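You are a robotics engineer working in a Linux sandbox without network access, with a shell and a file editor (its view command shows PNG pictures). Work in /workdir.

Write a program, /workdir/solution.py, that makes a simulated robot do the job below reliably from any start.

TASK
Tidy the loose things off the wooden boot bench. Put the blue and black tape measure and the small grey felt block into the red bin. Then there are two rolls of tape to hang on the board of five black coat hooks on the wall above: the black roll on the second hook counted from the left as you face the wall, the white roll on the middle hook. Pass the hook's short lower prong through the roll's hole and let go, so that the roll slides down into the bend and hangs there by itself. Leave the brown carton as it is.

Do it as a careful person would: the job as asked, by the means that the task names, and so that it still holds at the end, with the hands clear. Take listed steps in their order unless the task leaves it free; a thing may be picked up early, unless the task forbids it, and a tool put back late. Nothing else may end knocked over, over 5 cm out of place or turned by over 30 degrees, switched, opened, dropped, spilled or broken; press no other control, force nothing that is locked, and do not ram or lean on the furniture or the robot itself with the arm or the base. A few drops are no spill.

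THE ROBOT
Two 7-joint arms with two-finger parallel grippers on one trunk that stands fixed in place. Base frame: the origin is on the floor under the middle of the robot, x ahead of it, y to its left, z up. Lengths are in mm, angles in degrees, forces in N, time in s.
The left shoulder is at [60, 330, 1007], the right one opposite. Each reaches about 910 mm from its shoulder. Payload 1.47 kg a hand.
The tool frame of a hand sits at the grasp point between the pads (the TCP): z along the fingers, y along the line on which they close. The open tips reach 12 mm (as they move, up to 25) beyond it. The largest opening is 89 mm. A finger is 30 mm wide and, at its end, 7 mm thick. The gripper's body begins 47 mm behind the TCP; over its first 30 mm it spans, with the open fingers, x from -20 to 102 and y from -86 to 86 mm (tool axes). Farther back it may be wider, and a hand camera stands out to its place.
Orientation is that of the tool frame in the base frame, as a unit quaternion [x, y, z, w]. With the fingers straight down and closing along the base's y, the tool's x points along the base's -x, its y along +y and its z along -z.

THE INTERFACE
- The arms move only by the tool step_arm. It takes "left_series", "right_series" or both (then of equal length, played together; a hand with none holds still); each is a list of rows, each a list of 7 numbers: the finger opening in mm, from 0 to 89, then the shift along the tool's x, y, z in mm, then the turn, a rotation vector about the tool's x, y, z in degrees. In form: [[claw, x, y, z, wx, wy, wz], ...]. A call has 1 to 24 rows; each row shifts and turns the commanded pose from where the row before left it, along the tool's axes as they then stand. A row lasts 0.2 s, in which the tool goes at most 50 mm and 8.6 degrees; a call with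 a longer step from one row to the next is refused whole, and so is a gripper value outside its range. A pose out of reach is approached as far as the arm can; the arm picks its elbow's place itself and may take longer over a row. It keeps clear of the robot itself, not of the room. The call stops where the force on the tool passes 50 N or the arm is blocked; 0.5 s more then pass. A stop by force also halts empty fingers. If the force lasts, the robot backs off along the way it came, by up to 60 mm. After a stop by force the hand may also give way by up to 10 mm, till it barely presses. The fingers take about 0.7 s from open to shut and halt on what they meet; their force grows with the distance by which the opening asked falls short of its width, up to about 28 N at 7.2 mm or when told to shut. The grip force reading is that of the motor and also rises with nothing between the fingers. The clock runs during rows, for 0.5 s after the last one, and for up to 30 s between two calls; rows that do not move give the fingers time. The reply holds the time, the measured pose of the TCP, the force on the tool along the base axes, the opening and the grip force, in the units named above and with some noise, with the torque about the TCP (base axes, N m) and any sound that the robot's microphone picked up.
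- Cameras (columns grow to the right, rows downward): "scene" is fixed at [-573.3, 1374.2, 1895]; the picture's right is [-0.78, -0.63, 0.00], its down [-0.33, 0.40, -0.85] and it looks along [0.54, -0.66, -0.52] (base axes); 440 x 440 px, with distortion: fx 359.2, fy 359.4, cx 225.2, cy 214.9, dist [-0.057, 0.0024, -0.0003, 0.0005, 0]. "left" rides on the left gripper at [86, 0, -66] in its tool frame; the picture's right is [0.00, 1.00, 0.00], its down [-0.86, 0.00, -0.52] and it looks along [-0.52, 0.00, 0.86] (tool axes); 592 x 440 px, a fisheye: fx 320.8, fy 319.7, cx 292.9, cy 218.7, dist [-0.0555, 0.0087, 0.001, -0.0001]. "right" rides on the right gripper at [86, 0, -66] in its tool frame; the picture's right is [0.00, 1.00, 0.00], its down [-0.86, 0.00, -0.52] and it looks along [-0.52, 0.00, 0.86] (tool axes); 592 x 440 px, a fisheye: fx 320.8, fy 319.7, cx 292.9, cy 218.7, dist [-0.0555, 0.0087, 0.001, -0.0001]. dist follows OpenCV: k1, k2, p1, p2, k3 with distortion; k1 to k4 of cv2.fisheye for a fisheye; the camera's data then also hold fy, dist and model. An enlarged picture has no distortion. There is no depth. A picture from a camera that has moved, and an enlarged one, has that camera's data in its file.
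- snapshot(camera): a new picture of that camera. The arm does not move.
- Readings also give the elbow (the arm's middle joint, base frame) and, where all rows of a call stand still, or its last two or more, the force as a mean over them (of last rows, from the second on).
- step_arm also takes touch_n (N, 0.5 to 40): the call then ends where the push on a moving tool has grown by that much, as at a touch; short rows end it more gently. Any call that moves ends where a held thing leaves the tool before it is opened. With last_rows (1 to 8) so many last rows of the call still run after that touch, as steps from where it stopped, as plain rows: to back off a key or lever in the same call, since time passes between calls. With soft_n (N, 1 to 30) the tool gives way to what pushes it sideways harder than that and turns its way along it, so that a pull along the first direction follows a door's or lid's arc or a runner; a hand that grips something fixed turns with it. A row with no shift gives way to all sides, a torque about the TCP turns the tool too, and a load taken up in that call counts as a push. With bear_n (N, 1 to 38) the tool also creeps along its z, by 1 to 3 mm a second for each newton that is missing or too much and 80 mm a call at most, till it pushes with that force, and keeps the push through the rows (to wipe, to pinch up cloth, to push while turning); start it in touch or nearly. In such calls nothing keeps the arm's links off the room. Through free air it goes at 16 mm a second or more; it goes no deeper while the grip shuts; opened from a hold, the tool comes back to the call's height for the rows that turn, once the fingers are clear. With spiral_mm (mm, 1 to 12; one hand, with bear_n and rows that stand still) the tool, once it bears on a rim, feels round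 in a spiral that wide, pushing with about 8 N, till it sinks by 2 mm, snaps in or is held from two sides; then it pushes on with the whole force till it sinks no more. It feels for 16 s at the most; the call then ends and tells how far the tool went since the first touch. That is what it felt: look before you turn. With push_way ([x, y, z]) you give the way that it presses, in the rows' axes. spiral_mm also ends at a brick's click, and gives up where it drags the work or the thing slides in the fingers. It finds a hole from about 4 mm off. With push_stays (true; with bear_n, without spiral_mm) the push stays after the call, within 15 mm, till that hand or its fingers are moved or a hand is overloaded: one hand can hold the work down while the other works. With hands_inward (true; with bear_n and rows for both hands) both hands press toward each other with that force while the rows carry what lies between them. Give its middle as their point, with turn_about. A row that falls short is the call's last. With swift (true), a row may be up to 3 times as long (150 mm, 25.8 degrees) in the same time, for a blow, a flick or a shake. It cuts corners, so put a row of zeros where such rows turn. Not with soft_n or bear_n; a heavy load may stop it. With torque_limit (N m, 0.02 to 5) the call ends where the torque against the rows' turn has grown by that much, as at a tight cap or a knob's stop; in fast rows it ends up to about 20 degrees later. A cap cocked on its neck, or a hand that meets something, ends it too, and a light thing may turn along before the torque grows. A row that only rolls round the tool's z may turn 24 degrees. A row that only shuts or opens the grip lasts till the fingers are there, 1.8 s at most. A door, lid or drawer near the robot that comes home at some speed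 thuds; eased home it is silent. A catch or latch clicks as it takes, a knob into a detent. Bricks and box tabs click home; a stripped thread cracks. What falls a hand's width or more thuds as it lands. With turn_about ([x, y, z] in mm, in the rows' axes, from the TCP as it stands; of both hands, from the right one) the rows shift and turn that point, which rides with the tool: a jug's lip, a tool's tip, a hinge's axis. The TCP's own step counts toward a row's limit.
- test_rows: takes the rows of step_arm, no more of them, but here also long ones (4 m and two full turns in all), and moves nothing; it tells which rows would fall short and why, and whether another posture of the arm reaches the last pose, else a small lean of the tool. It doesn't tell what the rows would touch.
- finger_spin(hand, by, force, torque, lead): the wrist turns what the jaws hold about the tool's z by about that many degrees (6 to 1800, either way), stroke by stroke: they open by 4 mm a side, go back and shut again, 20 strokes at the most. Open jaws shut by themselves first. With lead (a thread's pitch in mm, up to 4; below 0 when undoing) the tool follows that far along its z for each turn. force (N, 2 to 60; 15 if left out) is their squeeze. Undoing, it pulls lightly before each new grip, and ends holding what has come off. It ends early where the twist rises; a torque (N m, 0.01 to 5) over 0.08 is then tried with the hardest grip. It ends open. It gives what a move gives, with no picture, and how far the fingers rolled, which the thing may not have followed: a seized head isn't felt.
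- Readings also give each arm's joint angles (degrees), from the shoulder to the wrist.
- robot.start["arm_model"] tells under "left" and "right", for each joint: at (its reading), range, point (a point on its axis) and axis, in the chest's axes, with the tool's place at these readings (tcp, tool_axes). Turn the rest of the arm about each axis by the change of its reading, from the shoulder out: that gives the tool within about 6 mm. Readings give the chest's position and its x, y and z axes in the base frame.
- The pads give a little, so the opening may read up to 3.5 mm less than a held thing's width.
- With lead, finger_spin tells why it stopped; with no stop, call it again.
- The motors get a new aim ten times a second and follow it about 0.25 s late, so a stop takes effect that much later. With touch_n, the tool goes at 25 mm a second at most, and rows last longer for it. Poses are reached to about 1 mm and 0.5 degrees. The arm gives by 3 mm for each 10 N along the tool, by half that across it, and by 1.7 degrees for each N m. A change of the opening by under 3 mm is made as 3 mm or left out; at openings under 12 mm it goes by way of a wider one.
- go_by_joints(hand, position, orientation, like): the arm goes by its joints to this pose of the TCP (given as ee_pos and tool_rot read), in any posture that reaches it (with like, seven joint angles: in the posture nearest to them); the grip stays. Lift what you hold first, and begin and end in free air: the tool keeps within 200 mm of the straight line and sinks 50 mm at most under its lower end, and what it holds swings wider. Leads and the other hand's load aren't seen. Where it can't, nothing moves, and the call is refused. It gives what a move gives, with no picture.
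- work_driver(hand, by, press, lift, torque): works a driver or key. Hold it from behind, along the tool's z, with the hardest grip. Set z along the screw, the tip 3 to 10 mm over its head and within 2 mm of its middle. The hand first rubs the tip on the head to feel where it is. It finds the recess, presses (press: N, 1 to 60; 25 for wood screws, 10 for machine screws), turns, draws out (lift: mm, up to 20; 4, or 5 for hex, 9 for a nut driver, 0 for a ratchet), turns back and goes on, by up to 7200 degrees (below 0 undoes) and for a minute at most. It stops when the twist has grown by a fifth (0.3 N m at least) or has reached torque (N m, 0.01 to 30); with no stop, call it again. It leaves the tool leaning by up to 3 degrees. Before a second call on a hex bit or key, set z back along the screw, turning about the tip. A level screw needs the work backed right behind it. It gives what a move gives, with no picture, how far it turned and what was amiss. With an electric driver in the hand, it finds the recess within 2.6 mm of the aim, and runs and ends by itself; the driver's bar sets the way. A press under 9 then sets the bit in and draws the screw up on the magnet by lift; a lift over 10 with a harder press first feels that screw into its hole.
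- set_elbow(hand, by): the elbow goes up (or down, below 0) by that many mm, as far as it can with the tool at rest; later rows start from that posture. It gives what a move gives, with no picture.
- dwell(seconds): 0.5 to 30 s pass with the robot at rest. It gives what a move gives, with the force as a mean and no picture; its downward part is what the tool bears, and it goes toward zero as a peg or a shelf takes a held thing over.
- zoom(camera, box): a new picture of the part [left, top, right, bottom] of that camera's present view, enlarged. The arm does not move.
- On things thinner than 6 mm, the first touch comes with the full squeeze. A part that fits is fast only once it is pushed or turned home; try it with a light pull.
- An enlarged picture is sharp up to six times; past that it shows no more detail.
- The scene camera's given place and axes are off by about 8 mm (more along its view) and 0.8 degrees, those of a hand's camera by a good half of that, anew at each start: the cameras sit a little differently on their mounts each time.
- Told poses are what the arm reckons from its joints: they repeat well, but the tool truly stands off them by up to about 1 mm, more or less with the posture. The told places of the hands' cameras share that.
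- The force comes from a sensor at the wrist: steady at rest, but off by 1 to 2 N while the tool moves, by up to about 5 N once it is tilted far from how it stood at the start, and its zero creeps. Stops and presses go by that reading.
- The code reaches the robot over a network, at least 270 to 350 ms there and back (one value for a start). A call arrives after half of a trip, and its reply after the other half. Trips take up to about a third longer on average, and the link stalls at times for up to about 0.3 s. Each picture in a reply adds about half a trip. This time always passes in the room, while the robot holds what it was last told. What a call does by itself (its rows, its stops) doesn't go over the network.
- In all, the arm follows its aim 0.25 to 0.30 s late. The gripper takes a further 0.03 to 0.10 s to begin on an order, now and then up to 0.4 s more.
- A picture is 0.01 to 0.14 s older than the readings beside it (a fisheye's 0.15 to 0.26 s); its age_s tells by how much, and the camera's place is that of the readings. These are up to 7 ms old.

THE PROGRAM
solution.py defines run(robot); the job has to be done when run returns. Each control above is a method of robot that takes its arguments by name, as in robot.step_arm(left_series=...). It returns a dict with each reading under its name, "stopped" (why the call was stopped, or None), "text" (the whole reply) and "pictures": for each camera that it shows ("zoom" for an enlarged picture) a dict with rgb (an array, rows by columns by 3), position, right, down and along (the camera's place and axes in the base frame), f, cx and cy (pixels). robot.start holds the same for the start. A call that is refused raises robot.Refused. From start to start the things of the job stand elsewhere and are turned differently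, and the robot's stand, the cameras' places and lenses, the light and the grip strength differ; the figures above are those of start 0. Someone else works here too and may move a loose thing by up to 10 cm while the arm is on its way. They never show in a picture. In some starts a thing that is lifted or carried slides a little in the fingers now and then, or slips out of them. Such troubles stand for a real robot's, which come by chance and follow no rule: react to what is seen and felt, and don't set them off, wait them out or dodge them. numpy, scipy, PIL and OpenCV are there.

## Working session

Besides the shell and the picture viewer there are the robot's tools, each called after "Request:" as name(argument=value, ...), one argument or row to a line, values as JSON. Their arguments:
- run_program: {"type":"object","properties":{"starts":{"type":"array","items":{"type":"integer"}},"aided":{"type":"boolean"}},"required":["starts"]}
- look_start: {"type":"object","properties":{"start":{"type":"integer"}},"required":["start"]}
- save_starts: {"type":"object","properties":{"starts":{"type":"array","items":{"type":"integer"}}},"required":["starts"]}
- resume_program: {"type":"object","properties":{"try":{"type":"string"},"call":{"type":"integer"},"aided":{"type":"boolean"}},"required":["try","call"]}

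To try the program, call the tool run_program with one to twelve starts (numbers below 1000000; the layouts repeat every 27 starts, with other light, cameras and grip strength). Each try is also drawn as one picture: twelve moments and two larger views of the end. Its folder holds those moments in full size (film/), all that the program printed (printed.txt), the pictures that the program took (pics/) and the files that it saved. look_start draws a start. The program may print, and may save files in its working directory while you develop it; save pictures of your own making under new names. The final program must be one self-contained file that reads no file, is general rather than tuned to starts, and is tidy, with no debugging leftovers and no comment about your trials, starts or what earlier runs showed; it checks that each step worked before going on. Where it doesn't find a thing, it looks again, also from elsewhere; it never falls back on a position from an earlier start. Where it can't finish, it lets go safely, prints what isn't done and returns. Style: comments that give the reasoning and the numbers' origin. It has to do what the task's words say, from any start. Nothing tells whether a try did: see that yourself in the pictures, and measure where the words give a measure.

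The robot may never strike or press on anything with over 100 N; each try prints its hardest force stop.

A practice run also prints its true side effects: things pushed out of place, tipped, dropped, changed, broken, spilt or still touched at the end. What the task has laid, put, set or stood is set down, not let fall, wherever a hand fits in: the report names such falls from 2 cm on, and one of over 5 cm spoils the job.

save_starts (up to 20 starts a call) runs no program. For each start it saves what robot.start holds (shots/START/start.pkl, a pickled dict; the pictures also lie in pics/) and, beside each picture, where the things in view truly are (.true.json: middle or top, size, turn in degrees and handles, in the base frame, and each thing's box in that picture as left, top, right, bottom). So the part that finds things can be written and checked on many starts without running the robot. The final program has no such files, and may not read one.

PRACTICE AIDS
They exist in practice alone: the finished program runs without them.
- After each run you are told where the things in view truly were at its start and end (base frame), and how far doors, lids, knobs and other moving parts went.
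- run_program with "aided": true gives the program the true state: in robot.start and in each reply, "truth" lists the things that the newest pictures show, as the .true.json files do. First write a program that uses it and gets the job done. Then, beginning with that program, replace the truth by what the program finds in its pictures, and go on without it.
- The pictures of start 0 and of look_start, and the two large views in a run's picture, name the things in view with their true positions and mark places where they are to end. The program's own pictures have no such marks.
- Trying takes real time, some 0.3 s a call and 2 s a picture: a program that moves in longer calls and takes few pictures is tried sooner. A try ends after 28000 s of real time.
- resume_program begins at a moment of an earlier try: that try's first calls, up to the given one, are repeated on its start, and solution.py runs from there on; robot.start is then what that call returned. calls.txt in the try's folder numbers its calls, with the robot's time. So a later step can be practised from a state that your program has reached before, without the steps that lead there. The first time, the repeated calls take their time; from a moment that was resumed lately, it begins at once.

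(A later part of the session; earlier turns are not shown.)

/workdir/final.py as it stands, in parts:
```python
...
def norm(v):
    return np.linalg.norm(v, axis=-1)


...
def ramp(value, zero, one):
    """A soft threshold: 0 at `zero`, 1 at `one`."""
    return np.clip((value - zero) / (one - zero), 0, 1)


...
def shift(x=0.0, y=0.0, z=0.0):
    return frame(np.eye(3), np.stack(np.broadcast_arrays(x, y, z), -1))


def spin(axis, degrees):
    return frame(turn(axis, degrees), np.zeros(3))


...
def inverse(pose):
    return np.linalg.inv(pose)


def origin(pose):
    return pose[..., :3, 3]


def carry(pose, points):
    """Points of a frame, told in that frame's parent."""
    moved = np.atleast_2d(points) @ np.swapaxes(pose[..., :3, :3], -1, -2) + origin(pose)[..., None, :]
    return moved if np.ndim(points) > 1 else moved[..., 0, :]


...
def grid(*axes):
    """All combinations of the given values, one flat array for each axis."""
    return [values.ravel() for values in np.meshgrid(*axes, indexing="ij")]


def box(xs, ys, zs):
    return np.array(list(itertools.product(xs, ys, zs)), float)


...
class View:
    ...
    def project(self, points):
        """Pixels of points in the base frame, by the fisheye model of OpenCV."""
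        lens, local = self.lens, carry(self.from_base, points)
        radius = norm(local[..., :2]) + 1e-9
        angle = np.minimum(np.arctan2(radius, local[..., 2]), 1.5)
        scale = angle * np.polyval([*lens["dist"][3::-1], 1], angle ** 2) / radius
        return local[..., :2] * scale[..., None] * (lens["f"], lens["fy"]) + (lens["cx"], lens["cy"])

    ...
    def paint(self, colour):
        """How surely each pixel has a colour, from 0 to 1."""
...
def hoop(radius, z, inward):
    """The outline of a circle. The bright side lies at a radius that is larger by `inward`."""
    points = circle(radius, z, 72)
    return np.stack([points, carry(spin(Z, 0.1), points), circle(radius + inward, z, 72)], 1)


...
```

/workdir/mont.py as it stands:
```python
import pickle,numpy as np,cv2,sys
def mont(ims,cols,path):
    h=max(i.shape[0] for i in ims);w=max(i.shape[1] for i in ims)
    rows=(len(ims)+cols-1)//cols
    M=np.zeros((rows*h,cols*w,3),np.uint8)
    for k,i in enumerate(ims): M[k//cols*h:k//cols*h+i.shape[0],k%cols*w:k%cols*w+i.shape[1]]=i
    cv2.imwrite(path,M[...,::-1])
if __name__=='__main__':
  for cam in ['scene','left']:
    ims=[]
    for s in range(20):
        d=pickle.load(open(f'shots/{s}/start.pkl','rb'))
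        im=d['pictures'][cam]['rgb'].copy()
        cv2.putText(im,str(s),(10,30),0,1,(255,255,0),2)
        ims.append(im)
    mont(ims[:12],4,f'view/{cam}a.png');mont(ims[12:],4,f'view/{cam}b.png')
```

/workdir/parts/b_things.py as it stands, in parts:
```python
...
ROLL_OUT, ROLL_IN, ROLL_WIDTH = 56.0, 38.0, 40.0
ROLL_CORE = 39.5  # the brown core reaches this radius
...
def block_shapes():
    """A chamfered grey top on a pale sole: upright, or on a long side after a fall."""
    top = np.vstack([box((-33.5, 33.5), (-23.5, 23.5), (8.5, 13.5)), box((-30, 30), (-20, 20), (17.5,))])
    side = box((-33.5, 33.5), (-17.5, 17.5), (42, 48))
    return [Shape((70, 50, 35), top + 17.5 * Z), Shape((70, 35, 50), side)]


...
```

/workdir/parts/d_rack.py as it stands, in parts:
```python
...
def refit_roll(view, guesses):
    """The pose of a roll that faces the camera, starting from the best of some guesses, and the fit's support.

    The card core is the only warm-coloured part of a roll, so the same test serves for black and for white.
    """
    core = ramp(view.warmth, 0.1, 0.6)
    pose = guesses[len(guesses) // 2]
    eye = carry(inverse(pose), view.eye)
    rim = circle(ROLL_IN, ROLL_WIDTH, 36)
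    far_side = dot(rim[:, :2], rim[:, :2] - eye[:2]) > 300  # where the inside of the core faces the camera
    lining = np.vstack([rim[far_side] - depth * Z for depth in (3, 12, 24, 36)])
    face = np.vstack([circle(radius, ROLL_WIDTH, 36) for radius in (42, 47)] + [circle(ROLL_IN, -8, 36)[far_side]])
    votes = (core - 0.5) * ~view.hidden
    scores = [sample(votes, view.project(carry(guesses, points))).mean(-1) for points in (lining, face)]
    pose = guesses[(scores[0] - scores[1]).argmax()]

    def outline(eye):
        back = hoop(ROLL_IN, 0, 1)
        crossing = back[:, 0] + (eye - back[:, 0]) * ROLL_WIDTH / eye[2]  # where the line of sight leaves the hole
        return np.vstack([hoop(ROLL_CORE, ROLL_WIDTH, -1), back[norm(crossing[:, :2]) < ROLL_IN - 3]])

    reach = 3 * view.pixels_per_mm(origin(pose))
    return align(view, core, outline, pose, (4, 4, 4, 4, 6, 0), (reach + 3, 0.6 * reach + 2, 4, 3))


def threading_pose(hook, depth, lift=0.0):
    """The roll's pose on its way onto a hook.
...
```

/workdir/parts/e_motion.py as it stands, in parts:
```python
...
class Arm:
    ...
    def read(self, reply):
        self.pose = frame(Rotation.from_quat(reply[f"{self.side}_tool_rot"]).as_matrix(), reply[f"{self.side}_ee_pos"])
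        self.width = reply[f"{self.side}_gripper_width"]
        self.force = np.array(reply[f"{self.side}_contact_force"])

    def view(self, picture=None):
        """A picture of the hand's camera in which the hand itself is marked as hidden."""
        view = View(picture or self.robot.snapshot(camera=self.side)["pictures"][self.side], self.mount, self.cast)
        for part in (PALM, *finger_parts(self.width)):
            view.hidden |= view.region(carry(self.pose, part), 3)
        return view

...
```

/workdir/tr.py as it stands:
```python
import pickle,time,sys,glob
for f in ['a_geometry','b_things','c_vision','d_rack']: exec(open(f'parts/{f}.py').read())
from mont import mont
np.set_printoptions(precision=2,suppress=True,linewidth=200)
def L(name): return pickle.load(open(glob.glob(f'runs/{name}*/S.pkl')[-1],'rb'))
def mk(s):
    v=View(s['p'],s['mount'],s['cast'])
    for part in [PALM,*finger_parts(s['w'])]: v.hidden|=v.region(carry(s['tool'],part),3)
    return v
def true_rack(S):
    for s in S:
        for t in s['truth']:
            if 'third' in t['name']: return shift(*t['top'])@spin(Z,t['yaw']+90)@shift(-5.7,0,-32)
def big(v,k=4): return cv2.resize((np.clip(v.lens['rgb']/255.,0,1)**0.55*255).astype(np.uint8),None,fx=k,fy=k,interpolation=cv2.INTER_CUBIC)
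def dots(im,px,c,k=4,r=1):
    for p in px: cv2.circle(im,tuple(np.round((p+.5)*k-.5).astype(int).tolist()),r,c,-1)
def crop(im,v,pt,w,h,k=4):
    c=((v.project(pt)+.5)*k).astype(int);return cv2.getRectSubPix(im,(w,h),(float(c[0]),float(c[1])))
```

View /workdir/view/a.png

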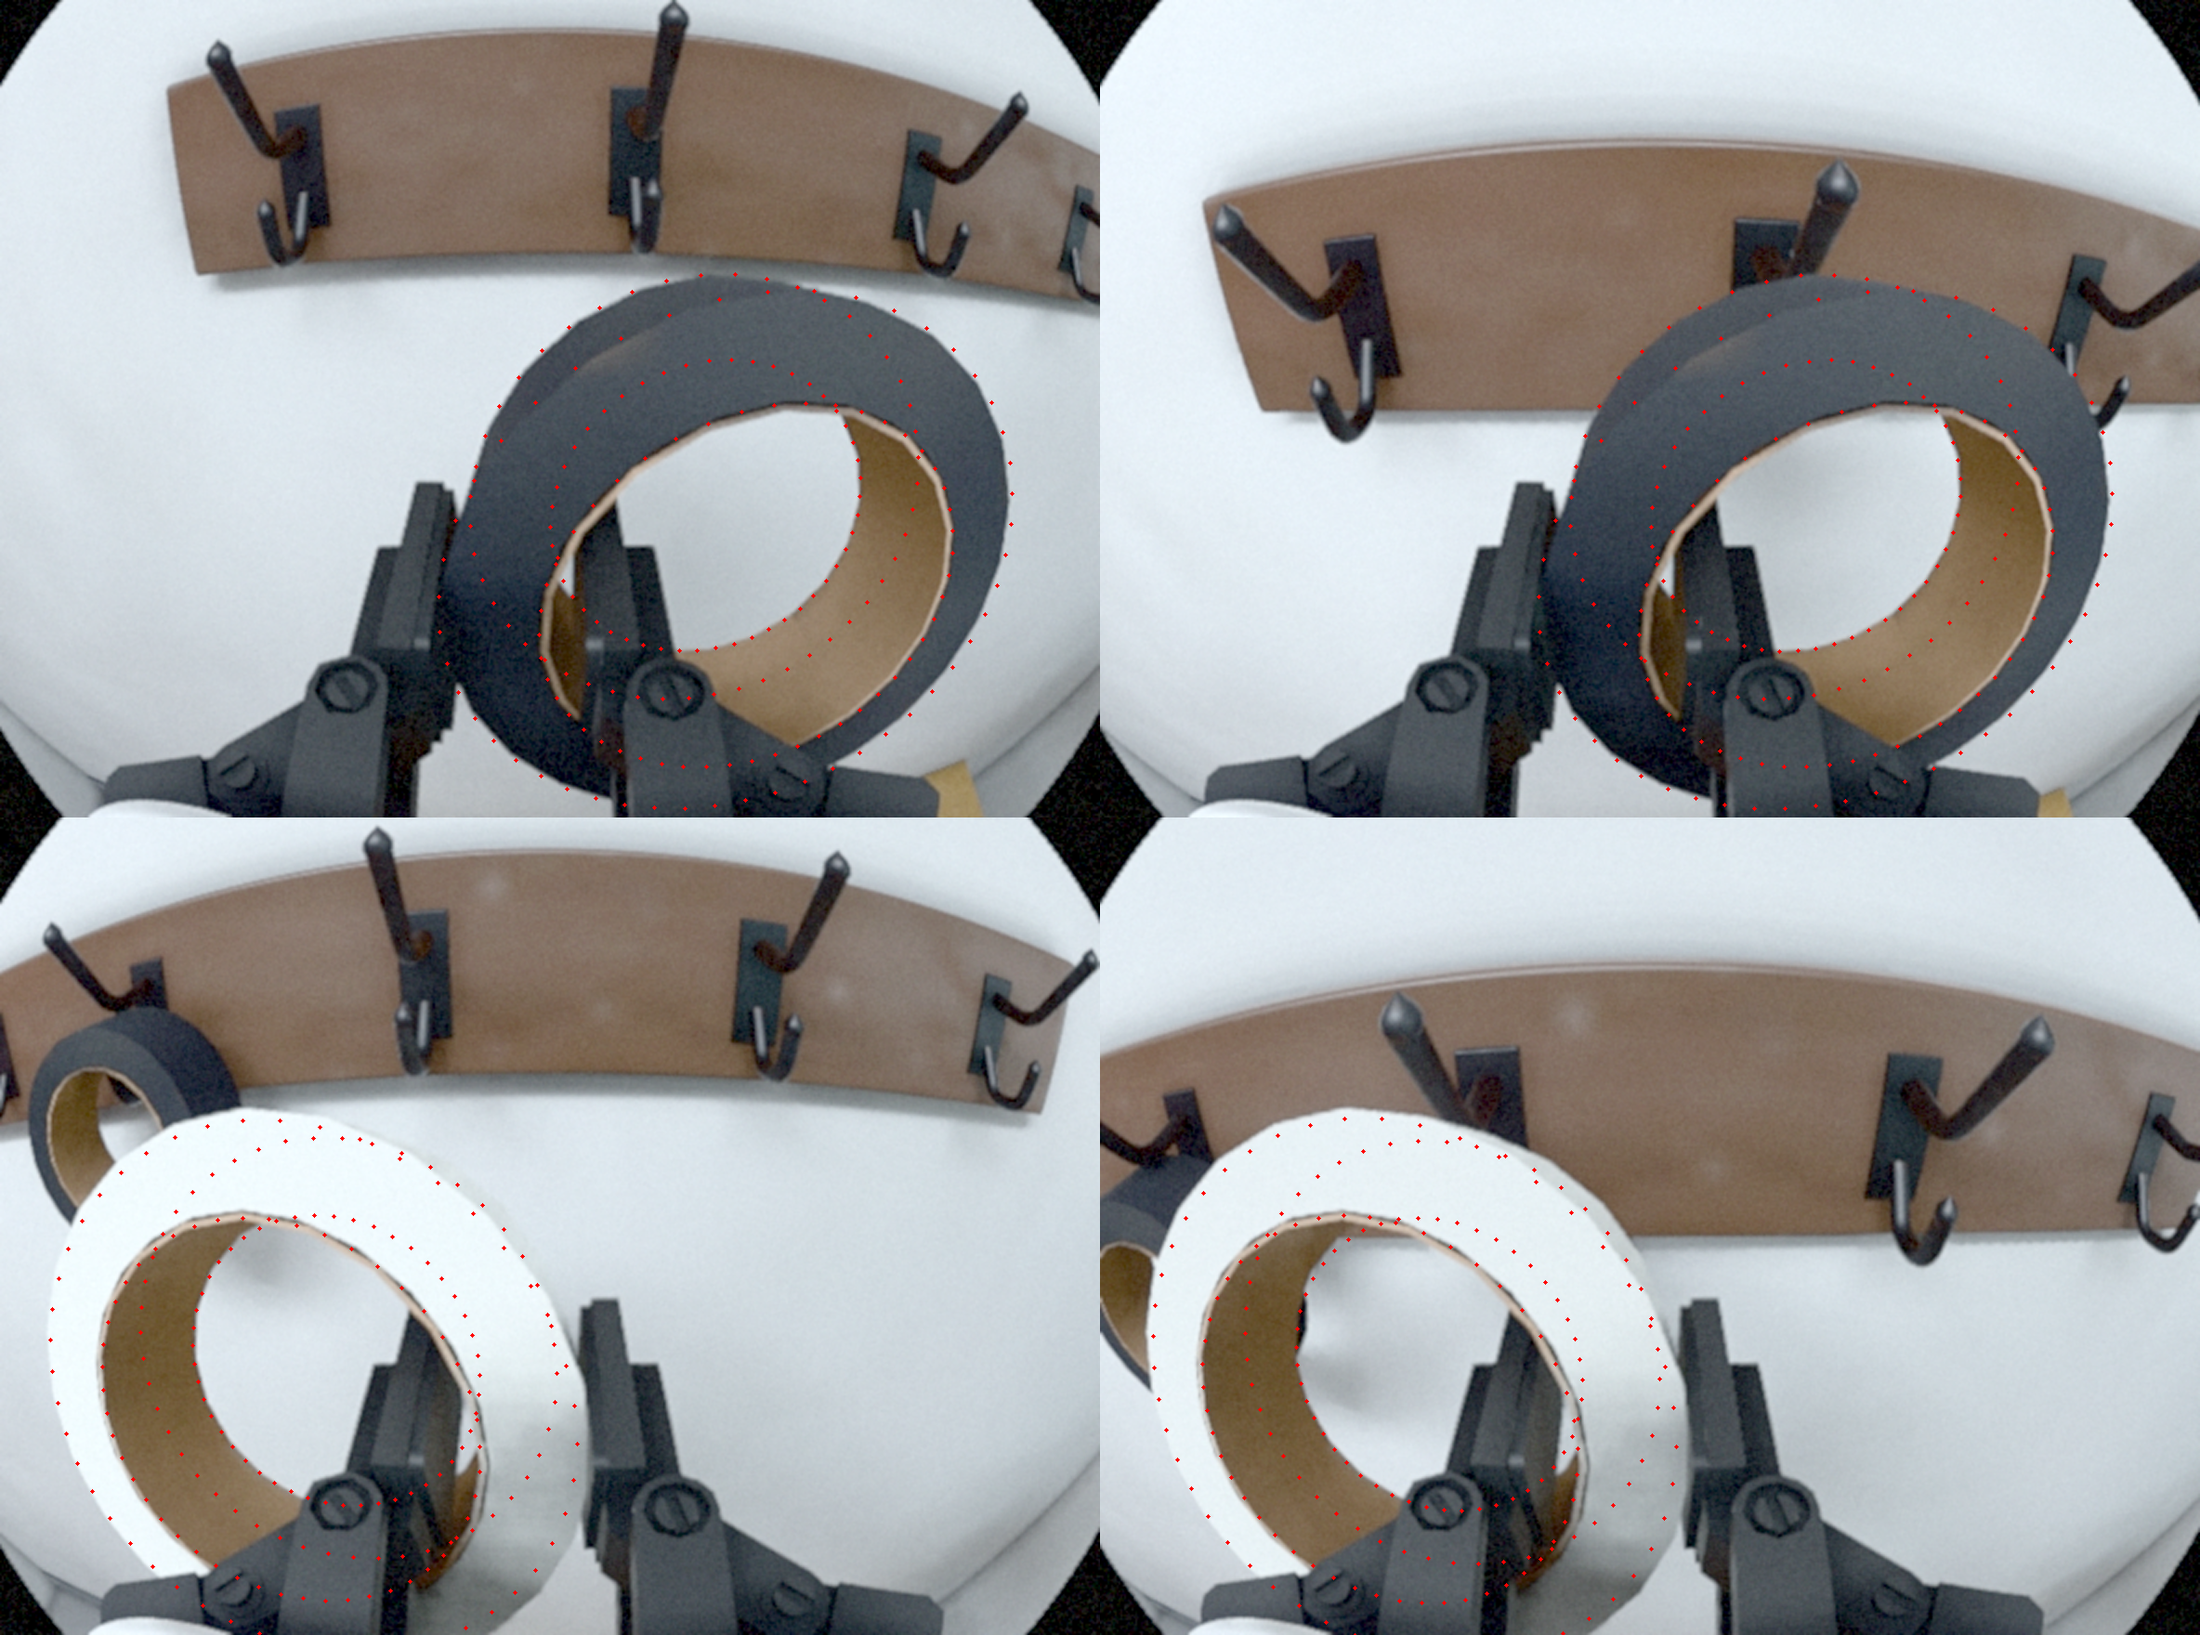

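```bash
cd /workdir && python - <<'E'
exec(open('/workdir/tr.py').read())
S=L('013_start1');ims=[]
for k,(x,y) in((10,(400,205)),(14,(40,200))):
    v=mk(S[k]);rgb=v.lens['rgb'][y:y+110,x:x+130]
    ims.append(cv2.resize(rgb,None,fx=6,fy=6,interpolation=cv2.INTER_NEAREST))
    d=(v.red-v.blue)[y:y+110,x:x+130]
    ims.append(cv2.resize(np.dstack([np.clip(d*3+60,0,255).astype(np.uint8)]*3),None,fx=6,fy=6,interpolation=cv2.INTER_NEAREST))
mont(ims,2,'view/a.png')
v=mk(S[14]);print(v.lens['rgb'][295,45:68].T);print(v.lens['rgb'][208:228,150].T)
v=mk(S[10]);print(v.lens['rgb'][285,500:520].T)
E
```

```text
[[232 234 233 232 234 235 204 154 167 145  85  51  51  55  56  53  54  54  57  53  51  55  57]
 [249 250 251 250 250 247 213 156 160 136  73  34  35  40  41  38  37  35  39  36  34  37  40]
 [254 254 255 255 255 255 218 153 151 125  60  18  16  18  19  18  16  15  19  15  13  15  18]]
[[230 231 232 232 232 219 159  89 102 158 184 181 162 141 129 127 128 129 128 129]
 [247 248 250 249 249 232 167  85  89 139 162 163 151 138 134 136 137 138 136 137]
 [254 254 254 254 255 238 169  83  77 120 142 145 142 138 139 141 143 144 142 143]]
[[ 58  62  64  61  61  63  62  61  68 104 147 142  79  28  22  20  18  20  19  20]
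 [ 39  42  44  41  39  40  38  39  46  81 126 125  70  27  25  24  25  27  24  24]
 [ 16  19  22  19  18  19  17  16  24  61 106 106  57  26  30  30  32  34  32  33]]
```

View /workdir/view/a.png

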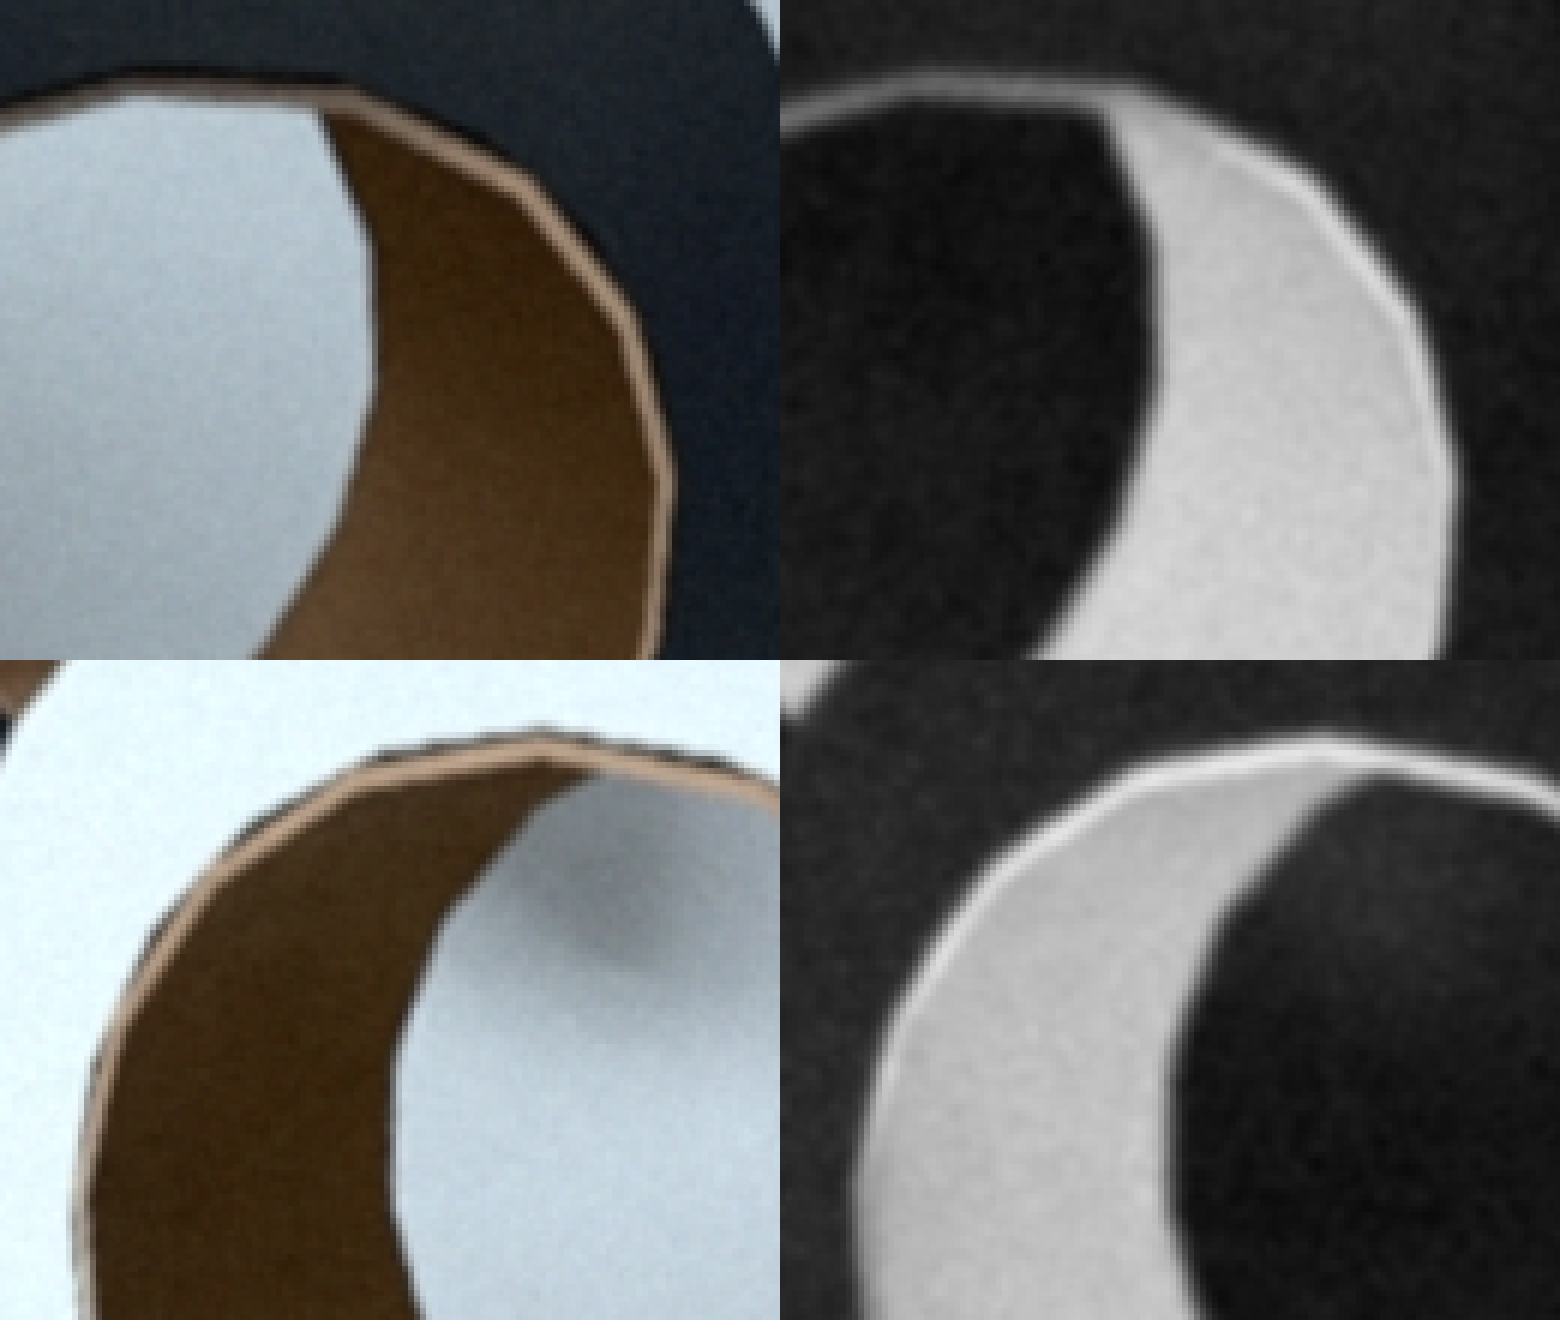

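```bash
cd /workdir && python - <<'E'
s=open('parts/d_rack.py').read()
s=s.replace('''    core = ramp(view.warmth, 0.1, 0.6)
''','''    core = view.red - view.blue  # unlike a ratio, a difference has its edge in the same place on either
    core /= max(np.median(core[view.warmth > 0.4]) if (view.warmth > 0.4).any() else 0, 10)
''').replace("votes = (core - 0.5) * ~view.hidden","votes = (ramp(core, 0.2, 0.7) - 0.5) * ~view.hidden").replace("hoop(ROLL_IN, 0, 1)","hoop(RB, 0, 1)").replace("hoop(ROLL_CORE, ROLL_WIDTH, -1)","hoop(RF, ROLL_WIDTH, -1)")
open('parts/d_rack.py','w').write(s)
E
cat > t3.py <<'E'
exec(open('/workdir/tr.py').read())
S=L('013_start1');R=true_rack(S);AX=threading_pose(R,0)[:3,:3]
for RF,RB in ((39.5,38),(39,38),(39,37.5),(38.6,37.5),(38.6,37.7),(38.6,38),(38.3,37.5)):
  print(RF,RB)
  for k in (10,11,14,15):
    s=S[k];v=mk(s);held=s['load'][1];t0=time.time()
    tr=[t for t in s['truth'] if t['name']=='tape roll'];tr=min(tr,key=lambda t:norm(np.array(t['centre'])-origin(s['tool'])))
    a,d=grid(np.arange(-30,31,3),np.arange(-20,21,2))
    G=s['tool']@spin(Y,a)@held@shift(z=d)
    pose,sup=refit_roll(v,G)
    h=inverse(s['tool'])@pose
    e1=(carry(pose,20*Z)-tr['centre'])@AX
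    print(k,'roll',e1,'tilt',np.degrees(np.arccos(pose[2,2])).round(1),tr['tilt'],'sup',sup.round(2),'held',carry(h,20*Z),h[:3,2],s['w'])
E
python t3.py
```

```text
39.5 38
10 roll [-0.29  0.46 -0.03] tilt 71.9 72 sup 0.66 held [-2.87 43.12 16.55] [ 0.27 -0.02 -0.96] 22.8
11 roll [-0.5  -0.03  0.17] tilt 71.8 72 sup 0.67 held [-3.15 42.92 16.39] [ 0.28 -0.02 -0.96] 22.8
14 roll [-1.41  0.66 -1.36] tilt 60.8 61 sup 0.57 held [ -4.67 -46.24  12.4 ] [ 0.46  0.03 -0.89] 24.4
15 roll [-1.11  0.51 -1.39] tilt 60.8 61 sup 0.58 held [ -4.26 -45.4   12.22] [ 0.46  0.02 -0.89] 24.4
39 38
10 roll [0.2  1.   1.15] tilt 71.8 72 sup 0.66 held [-1.86 42.58 15.78] [ 0.28 -0.02 -0.96] 22.8
11 roll [0.01 0.5  1.35] tilt 71.7 72 sup 0.67 held [-2.13 42.38 15.61] [ 0.28 -0.02 -0.96] 22.8
14 roll [-0.94 -0.05 -0.12] tilt 60.6 61 sup 0.57 held [ -3.64 -45.52  11.57] [ 0.46  0.03 -0.89] 24.4
15 roll [-0.61 -0.21 -0.16] tilt 60.8 61 sup 0.58 held [ -3.21 -44.68  11.41] [ 0.46  0.02 -0.89] 24.4
39 37.5
10 roll [0.09 0.84 1.  ] tilt 71.6 72 sup 0.64 held [-2.03 42.74 15.86] [ 0.28 -0.03 -0.96] 22.8
11 roll [-0.1   0.35  1.21] tilt 71.6 72 sup 0.65 held [-2.29 42.53 15.68] [ 0.28 -0.03 -0.96] 22.8
14 roll [-0.94  0.29 -0.53] tilt 60.7 61 sup 0.59 held [ -3.85 -45.87  11.92] [ 0.46  0.04 -0.89] 24.4
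15 roll [-0.65  0.25 -0.73] tilt 60.7 61 sup 0.54 held [ -3.53 -45.14  11.87] [ 0.46  0.03 -0.89] 24.4
38.6 37.5
10 roll [0.5  1.27 1.95] tilt 71.6 72 sup 0.65 held [-1.21 42.31 15.23] [ 0.28 -0.02 -0.96] 22.8
11 roll [0.3  0.79 2.16] tilt 71.5 72 sup 0.66 held [-1.46 42.1  15.05] [ 0.28 -0.03 -0.96] 22.8
14 roll [-0.58 -0.26  0.43] tilt 60.6 61 sup 0.57 held [ -3.06 -45.31  11.27] [ 0.46  0.03 -0.89] 24.4
15 roll [-0.28 -0.34  0.28] tilt 60.7 61 sup 0.55 held [ -2.69 -44.56  11.19] [ 0.47  0.03 -0.88] 24.4
38.6 37.7
10 roll [0.54 1.35 2.02] tilt 71.7 72 sup 0.65 held [-1.14 42.24 15.18] [ 0.28 -0.02 -0.96] 22.8
11 roll [0.34 0.85 2.22] tilt 71.6 72 sup 0.66 held [-1.4  42.03 15.02] [ 0.28 -0.02 -0.96] 22.8
14 roll [-0.58 -0.41  0.61] tilt 60.5 61 sup 0.57 held [ -2.97 -45.17  11.12] [ 0.46  0.03 -0.89] 24.4
15 roll [-0.26 -0.57  0.57] tilt 60.7 61 sup 0.57 held [ -2.53 -44.32  10.96] [ 0.46  0.02 -0.89] 24.4
38.6 38
10 roll [0.6  1.43 2.09] tilt 71.8 72 sup 0.66 held [-1.05 42.15 15.16] [ 0.28 -0.02 -0.96] 22.8
11 roll [0.4  0.93 2.29] tilt 71.7 72 sup 0.67 held [-1.32 41.95 15.  ] [ 0.28 -0.02 -0.96] 22.8
14 roll [-0.55 -0.62  0.86] tilt 60.5 61 sup 0.56 held [ -2.82 -44.95  10.91] [ 0.46  0.02 -0.89] 24.4
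15 roll [-0.24 -0.8   0.84] tilt 60.7 61 sup 0.58 held [ -2.39 -44.09  10.73] [ 0.47  0.02 -0.89] 24.4
38.3 37.5
10 roll [0.79 1.6  2.66] tilt 71.6 72 sup 0.66 held [-0.59 41.98 14.76] [ 0.28 -0.02 -0.96] 22.8
11 roll [0.6  1.11 2.87] tilt 71.5 72 sup 0.66 held [-0.85 41.77 14.59] [ 0.28 -0.02 -0.96] 22.8
14 roll [-0.3  -0.69  1.17] tilt 60.5 61 sup 0.57 held [ -2.45 -44.89  10.77] [ 0.46  0.03 -0.89] 24.4
15 roll [ 0.01 -0.86  1.13] tilt 60.6 61 sup 0.56 held [ -2.02 -44.04  10.61] [ 0.47  0.03 -0.88] 24.4
```

```bash
cd /workdir && python - <<'E'
exec(open('/workdir/tr.py').read())
ims=[]
for n in ('012','013_start1'):
    S=L(n)
    for k,s in enumerate(S):
        if s.get('load') and 'roll' not in s['load'][0]:
            im=s['p']['rgb'].copy();cv2.putText(im,f'{n}:{k}',(10,30),0,1,(255,255,0),2);ims.append(im)
            t=[t for t in s['truth'] if t['name']==s['load'][0]][0]
            print(n,k,s['load'][0],s['w'],carry(inverse(s['tool']),np.array(t['centre'])),origin(s['load'][1]),t['tilt'],s['tool'][:3,2])
mont(ims,3,'view/a.png')
E
```

```text
012 3 tape measure 32.0 [ 1.78 -0.82 11.6 ] [ 0.   -0.   44.14] 1 [ 0. -0. -1.]
012 6 felt block 50.2 [ 0.02 -0.04 41.  ] [ 0.  -0.  26.7] 17 [ 0.  0. -1.]
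013_start1 3 tape measure 32.0 [-0.49 -0.79 10.1 ] [ 0.   -0.   44.14] 1 [-0.  0. -1.]
013_start1 6 felt block 50.2 [-7.03  0.02  9.56] [ 0.  -0.  26.7] 0 [-0.01  0.   -1.  ]
```

View /workdir/view/a.png

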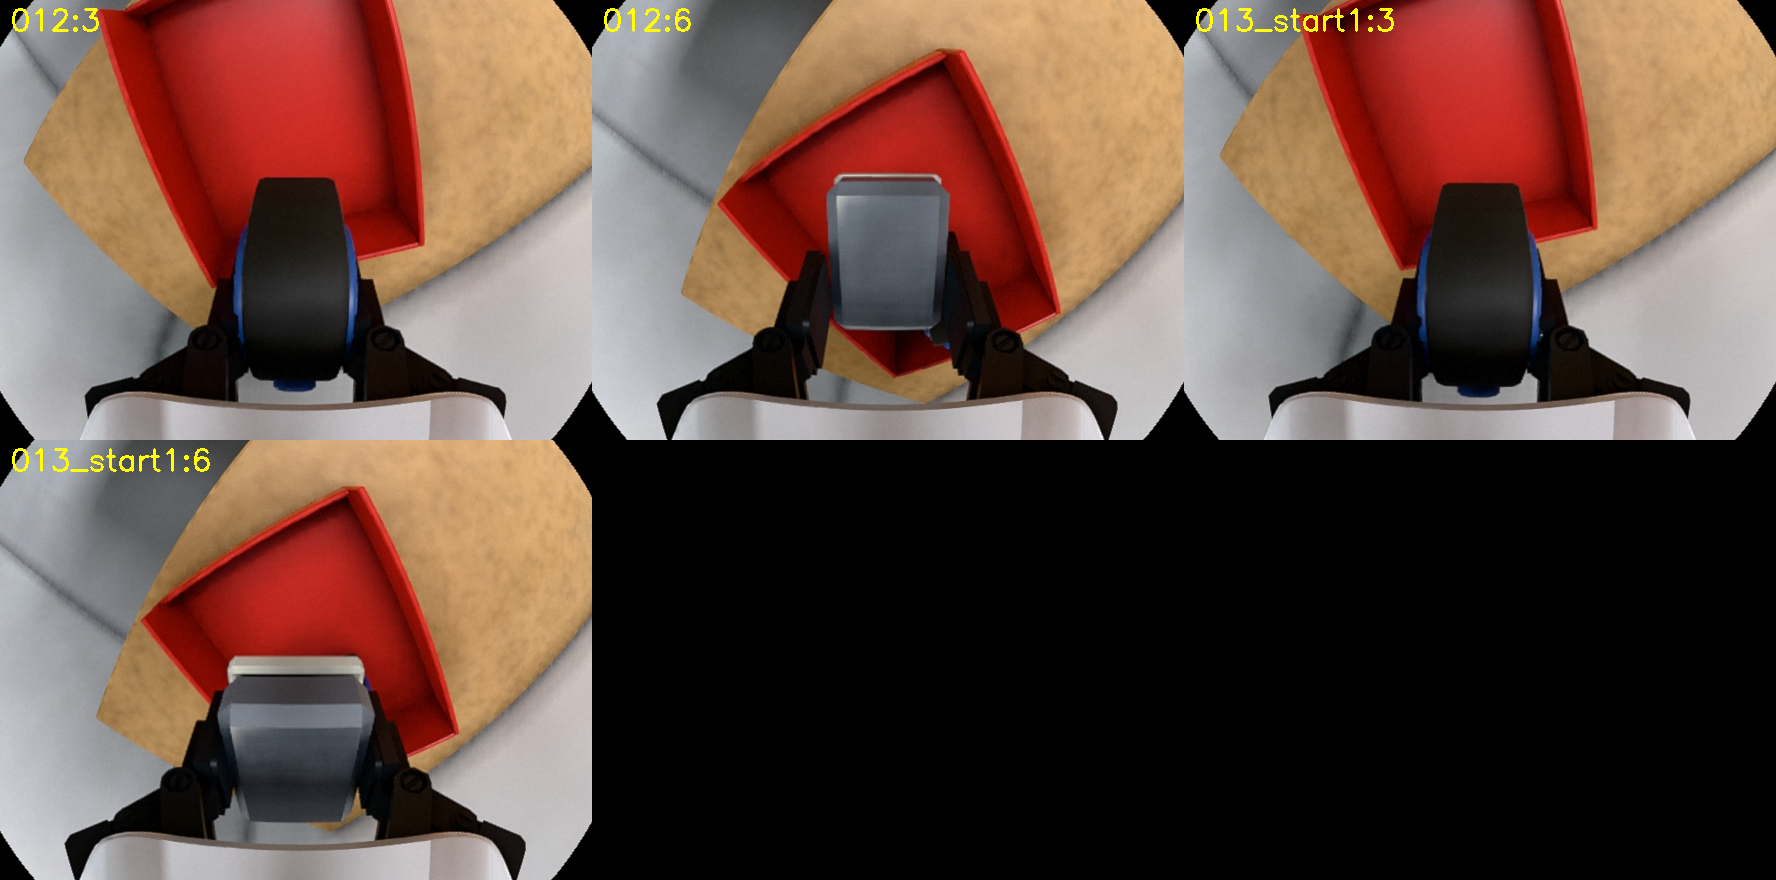

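```bash
cd /workdir && python - <<'E'
exec(open('/workdir/tr.py').read())
ims=[]
for n,ks in (('013_start1',(4,5,7)),('012',(5,))):
    S=L(n)
    for k in ks:
        s=S[k];t=[t for t in s['truth'] if t['name']=='felt block']
        if not t: continue
        t=t[0];v=mk(s);pose=shift(*t['centre'][:2],t['foot_top_z'][0])@spin(Z,t['yaw'])
        im=big(v);dots(im,v.project(carry(pose,box((-35,35),(-25,25),(0,35)))),(255,0,0),r=3);dots(im,v.project(carry(pose,block_shapes()[0].hull)),(0,255,0),r=2)
        ims.append(crop(im,v,origin(pose)+17*Z,600,600))
        g=cv2.resize((np.dstack([v.paint('grey'),v.wood,v.paint('white')])*255).astype(np.uint8),None,fx=4,fy=4);ims.append(crop(g,v,origin(pose)+17*Z,600,600))
mont(ims,4,'view/a.png')
E
```

```text
(no output)
```

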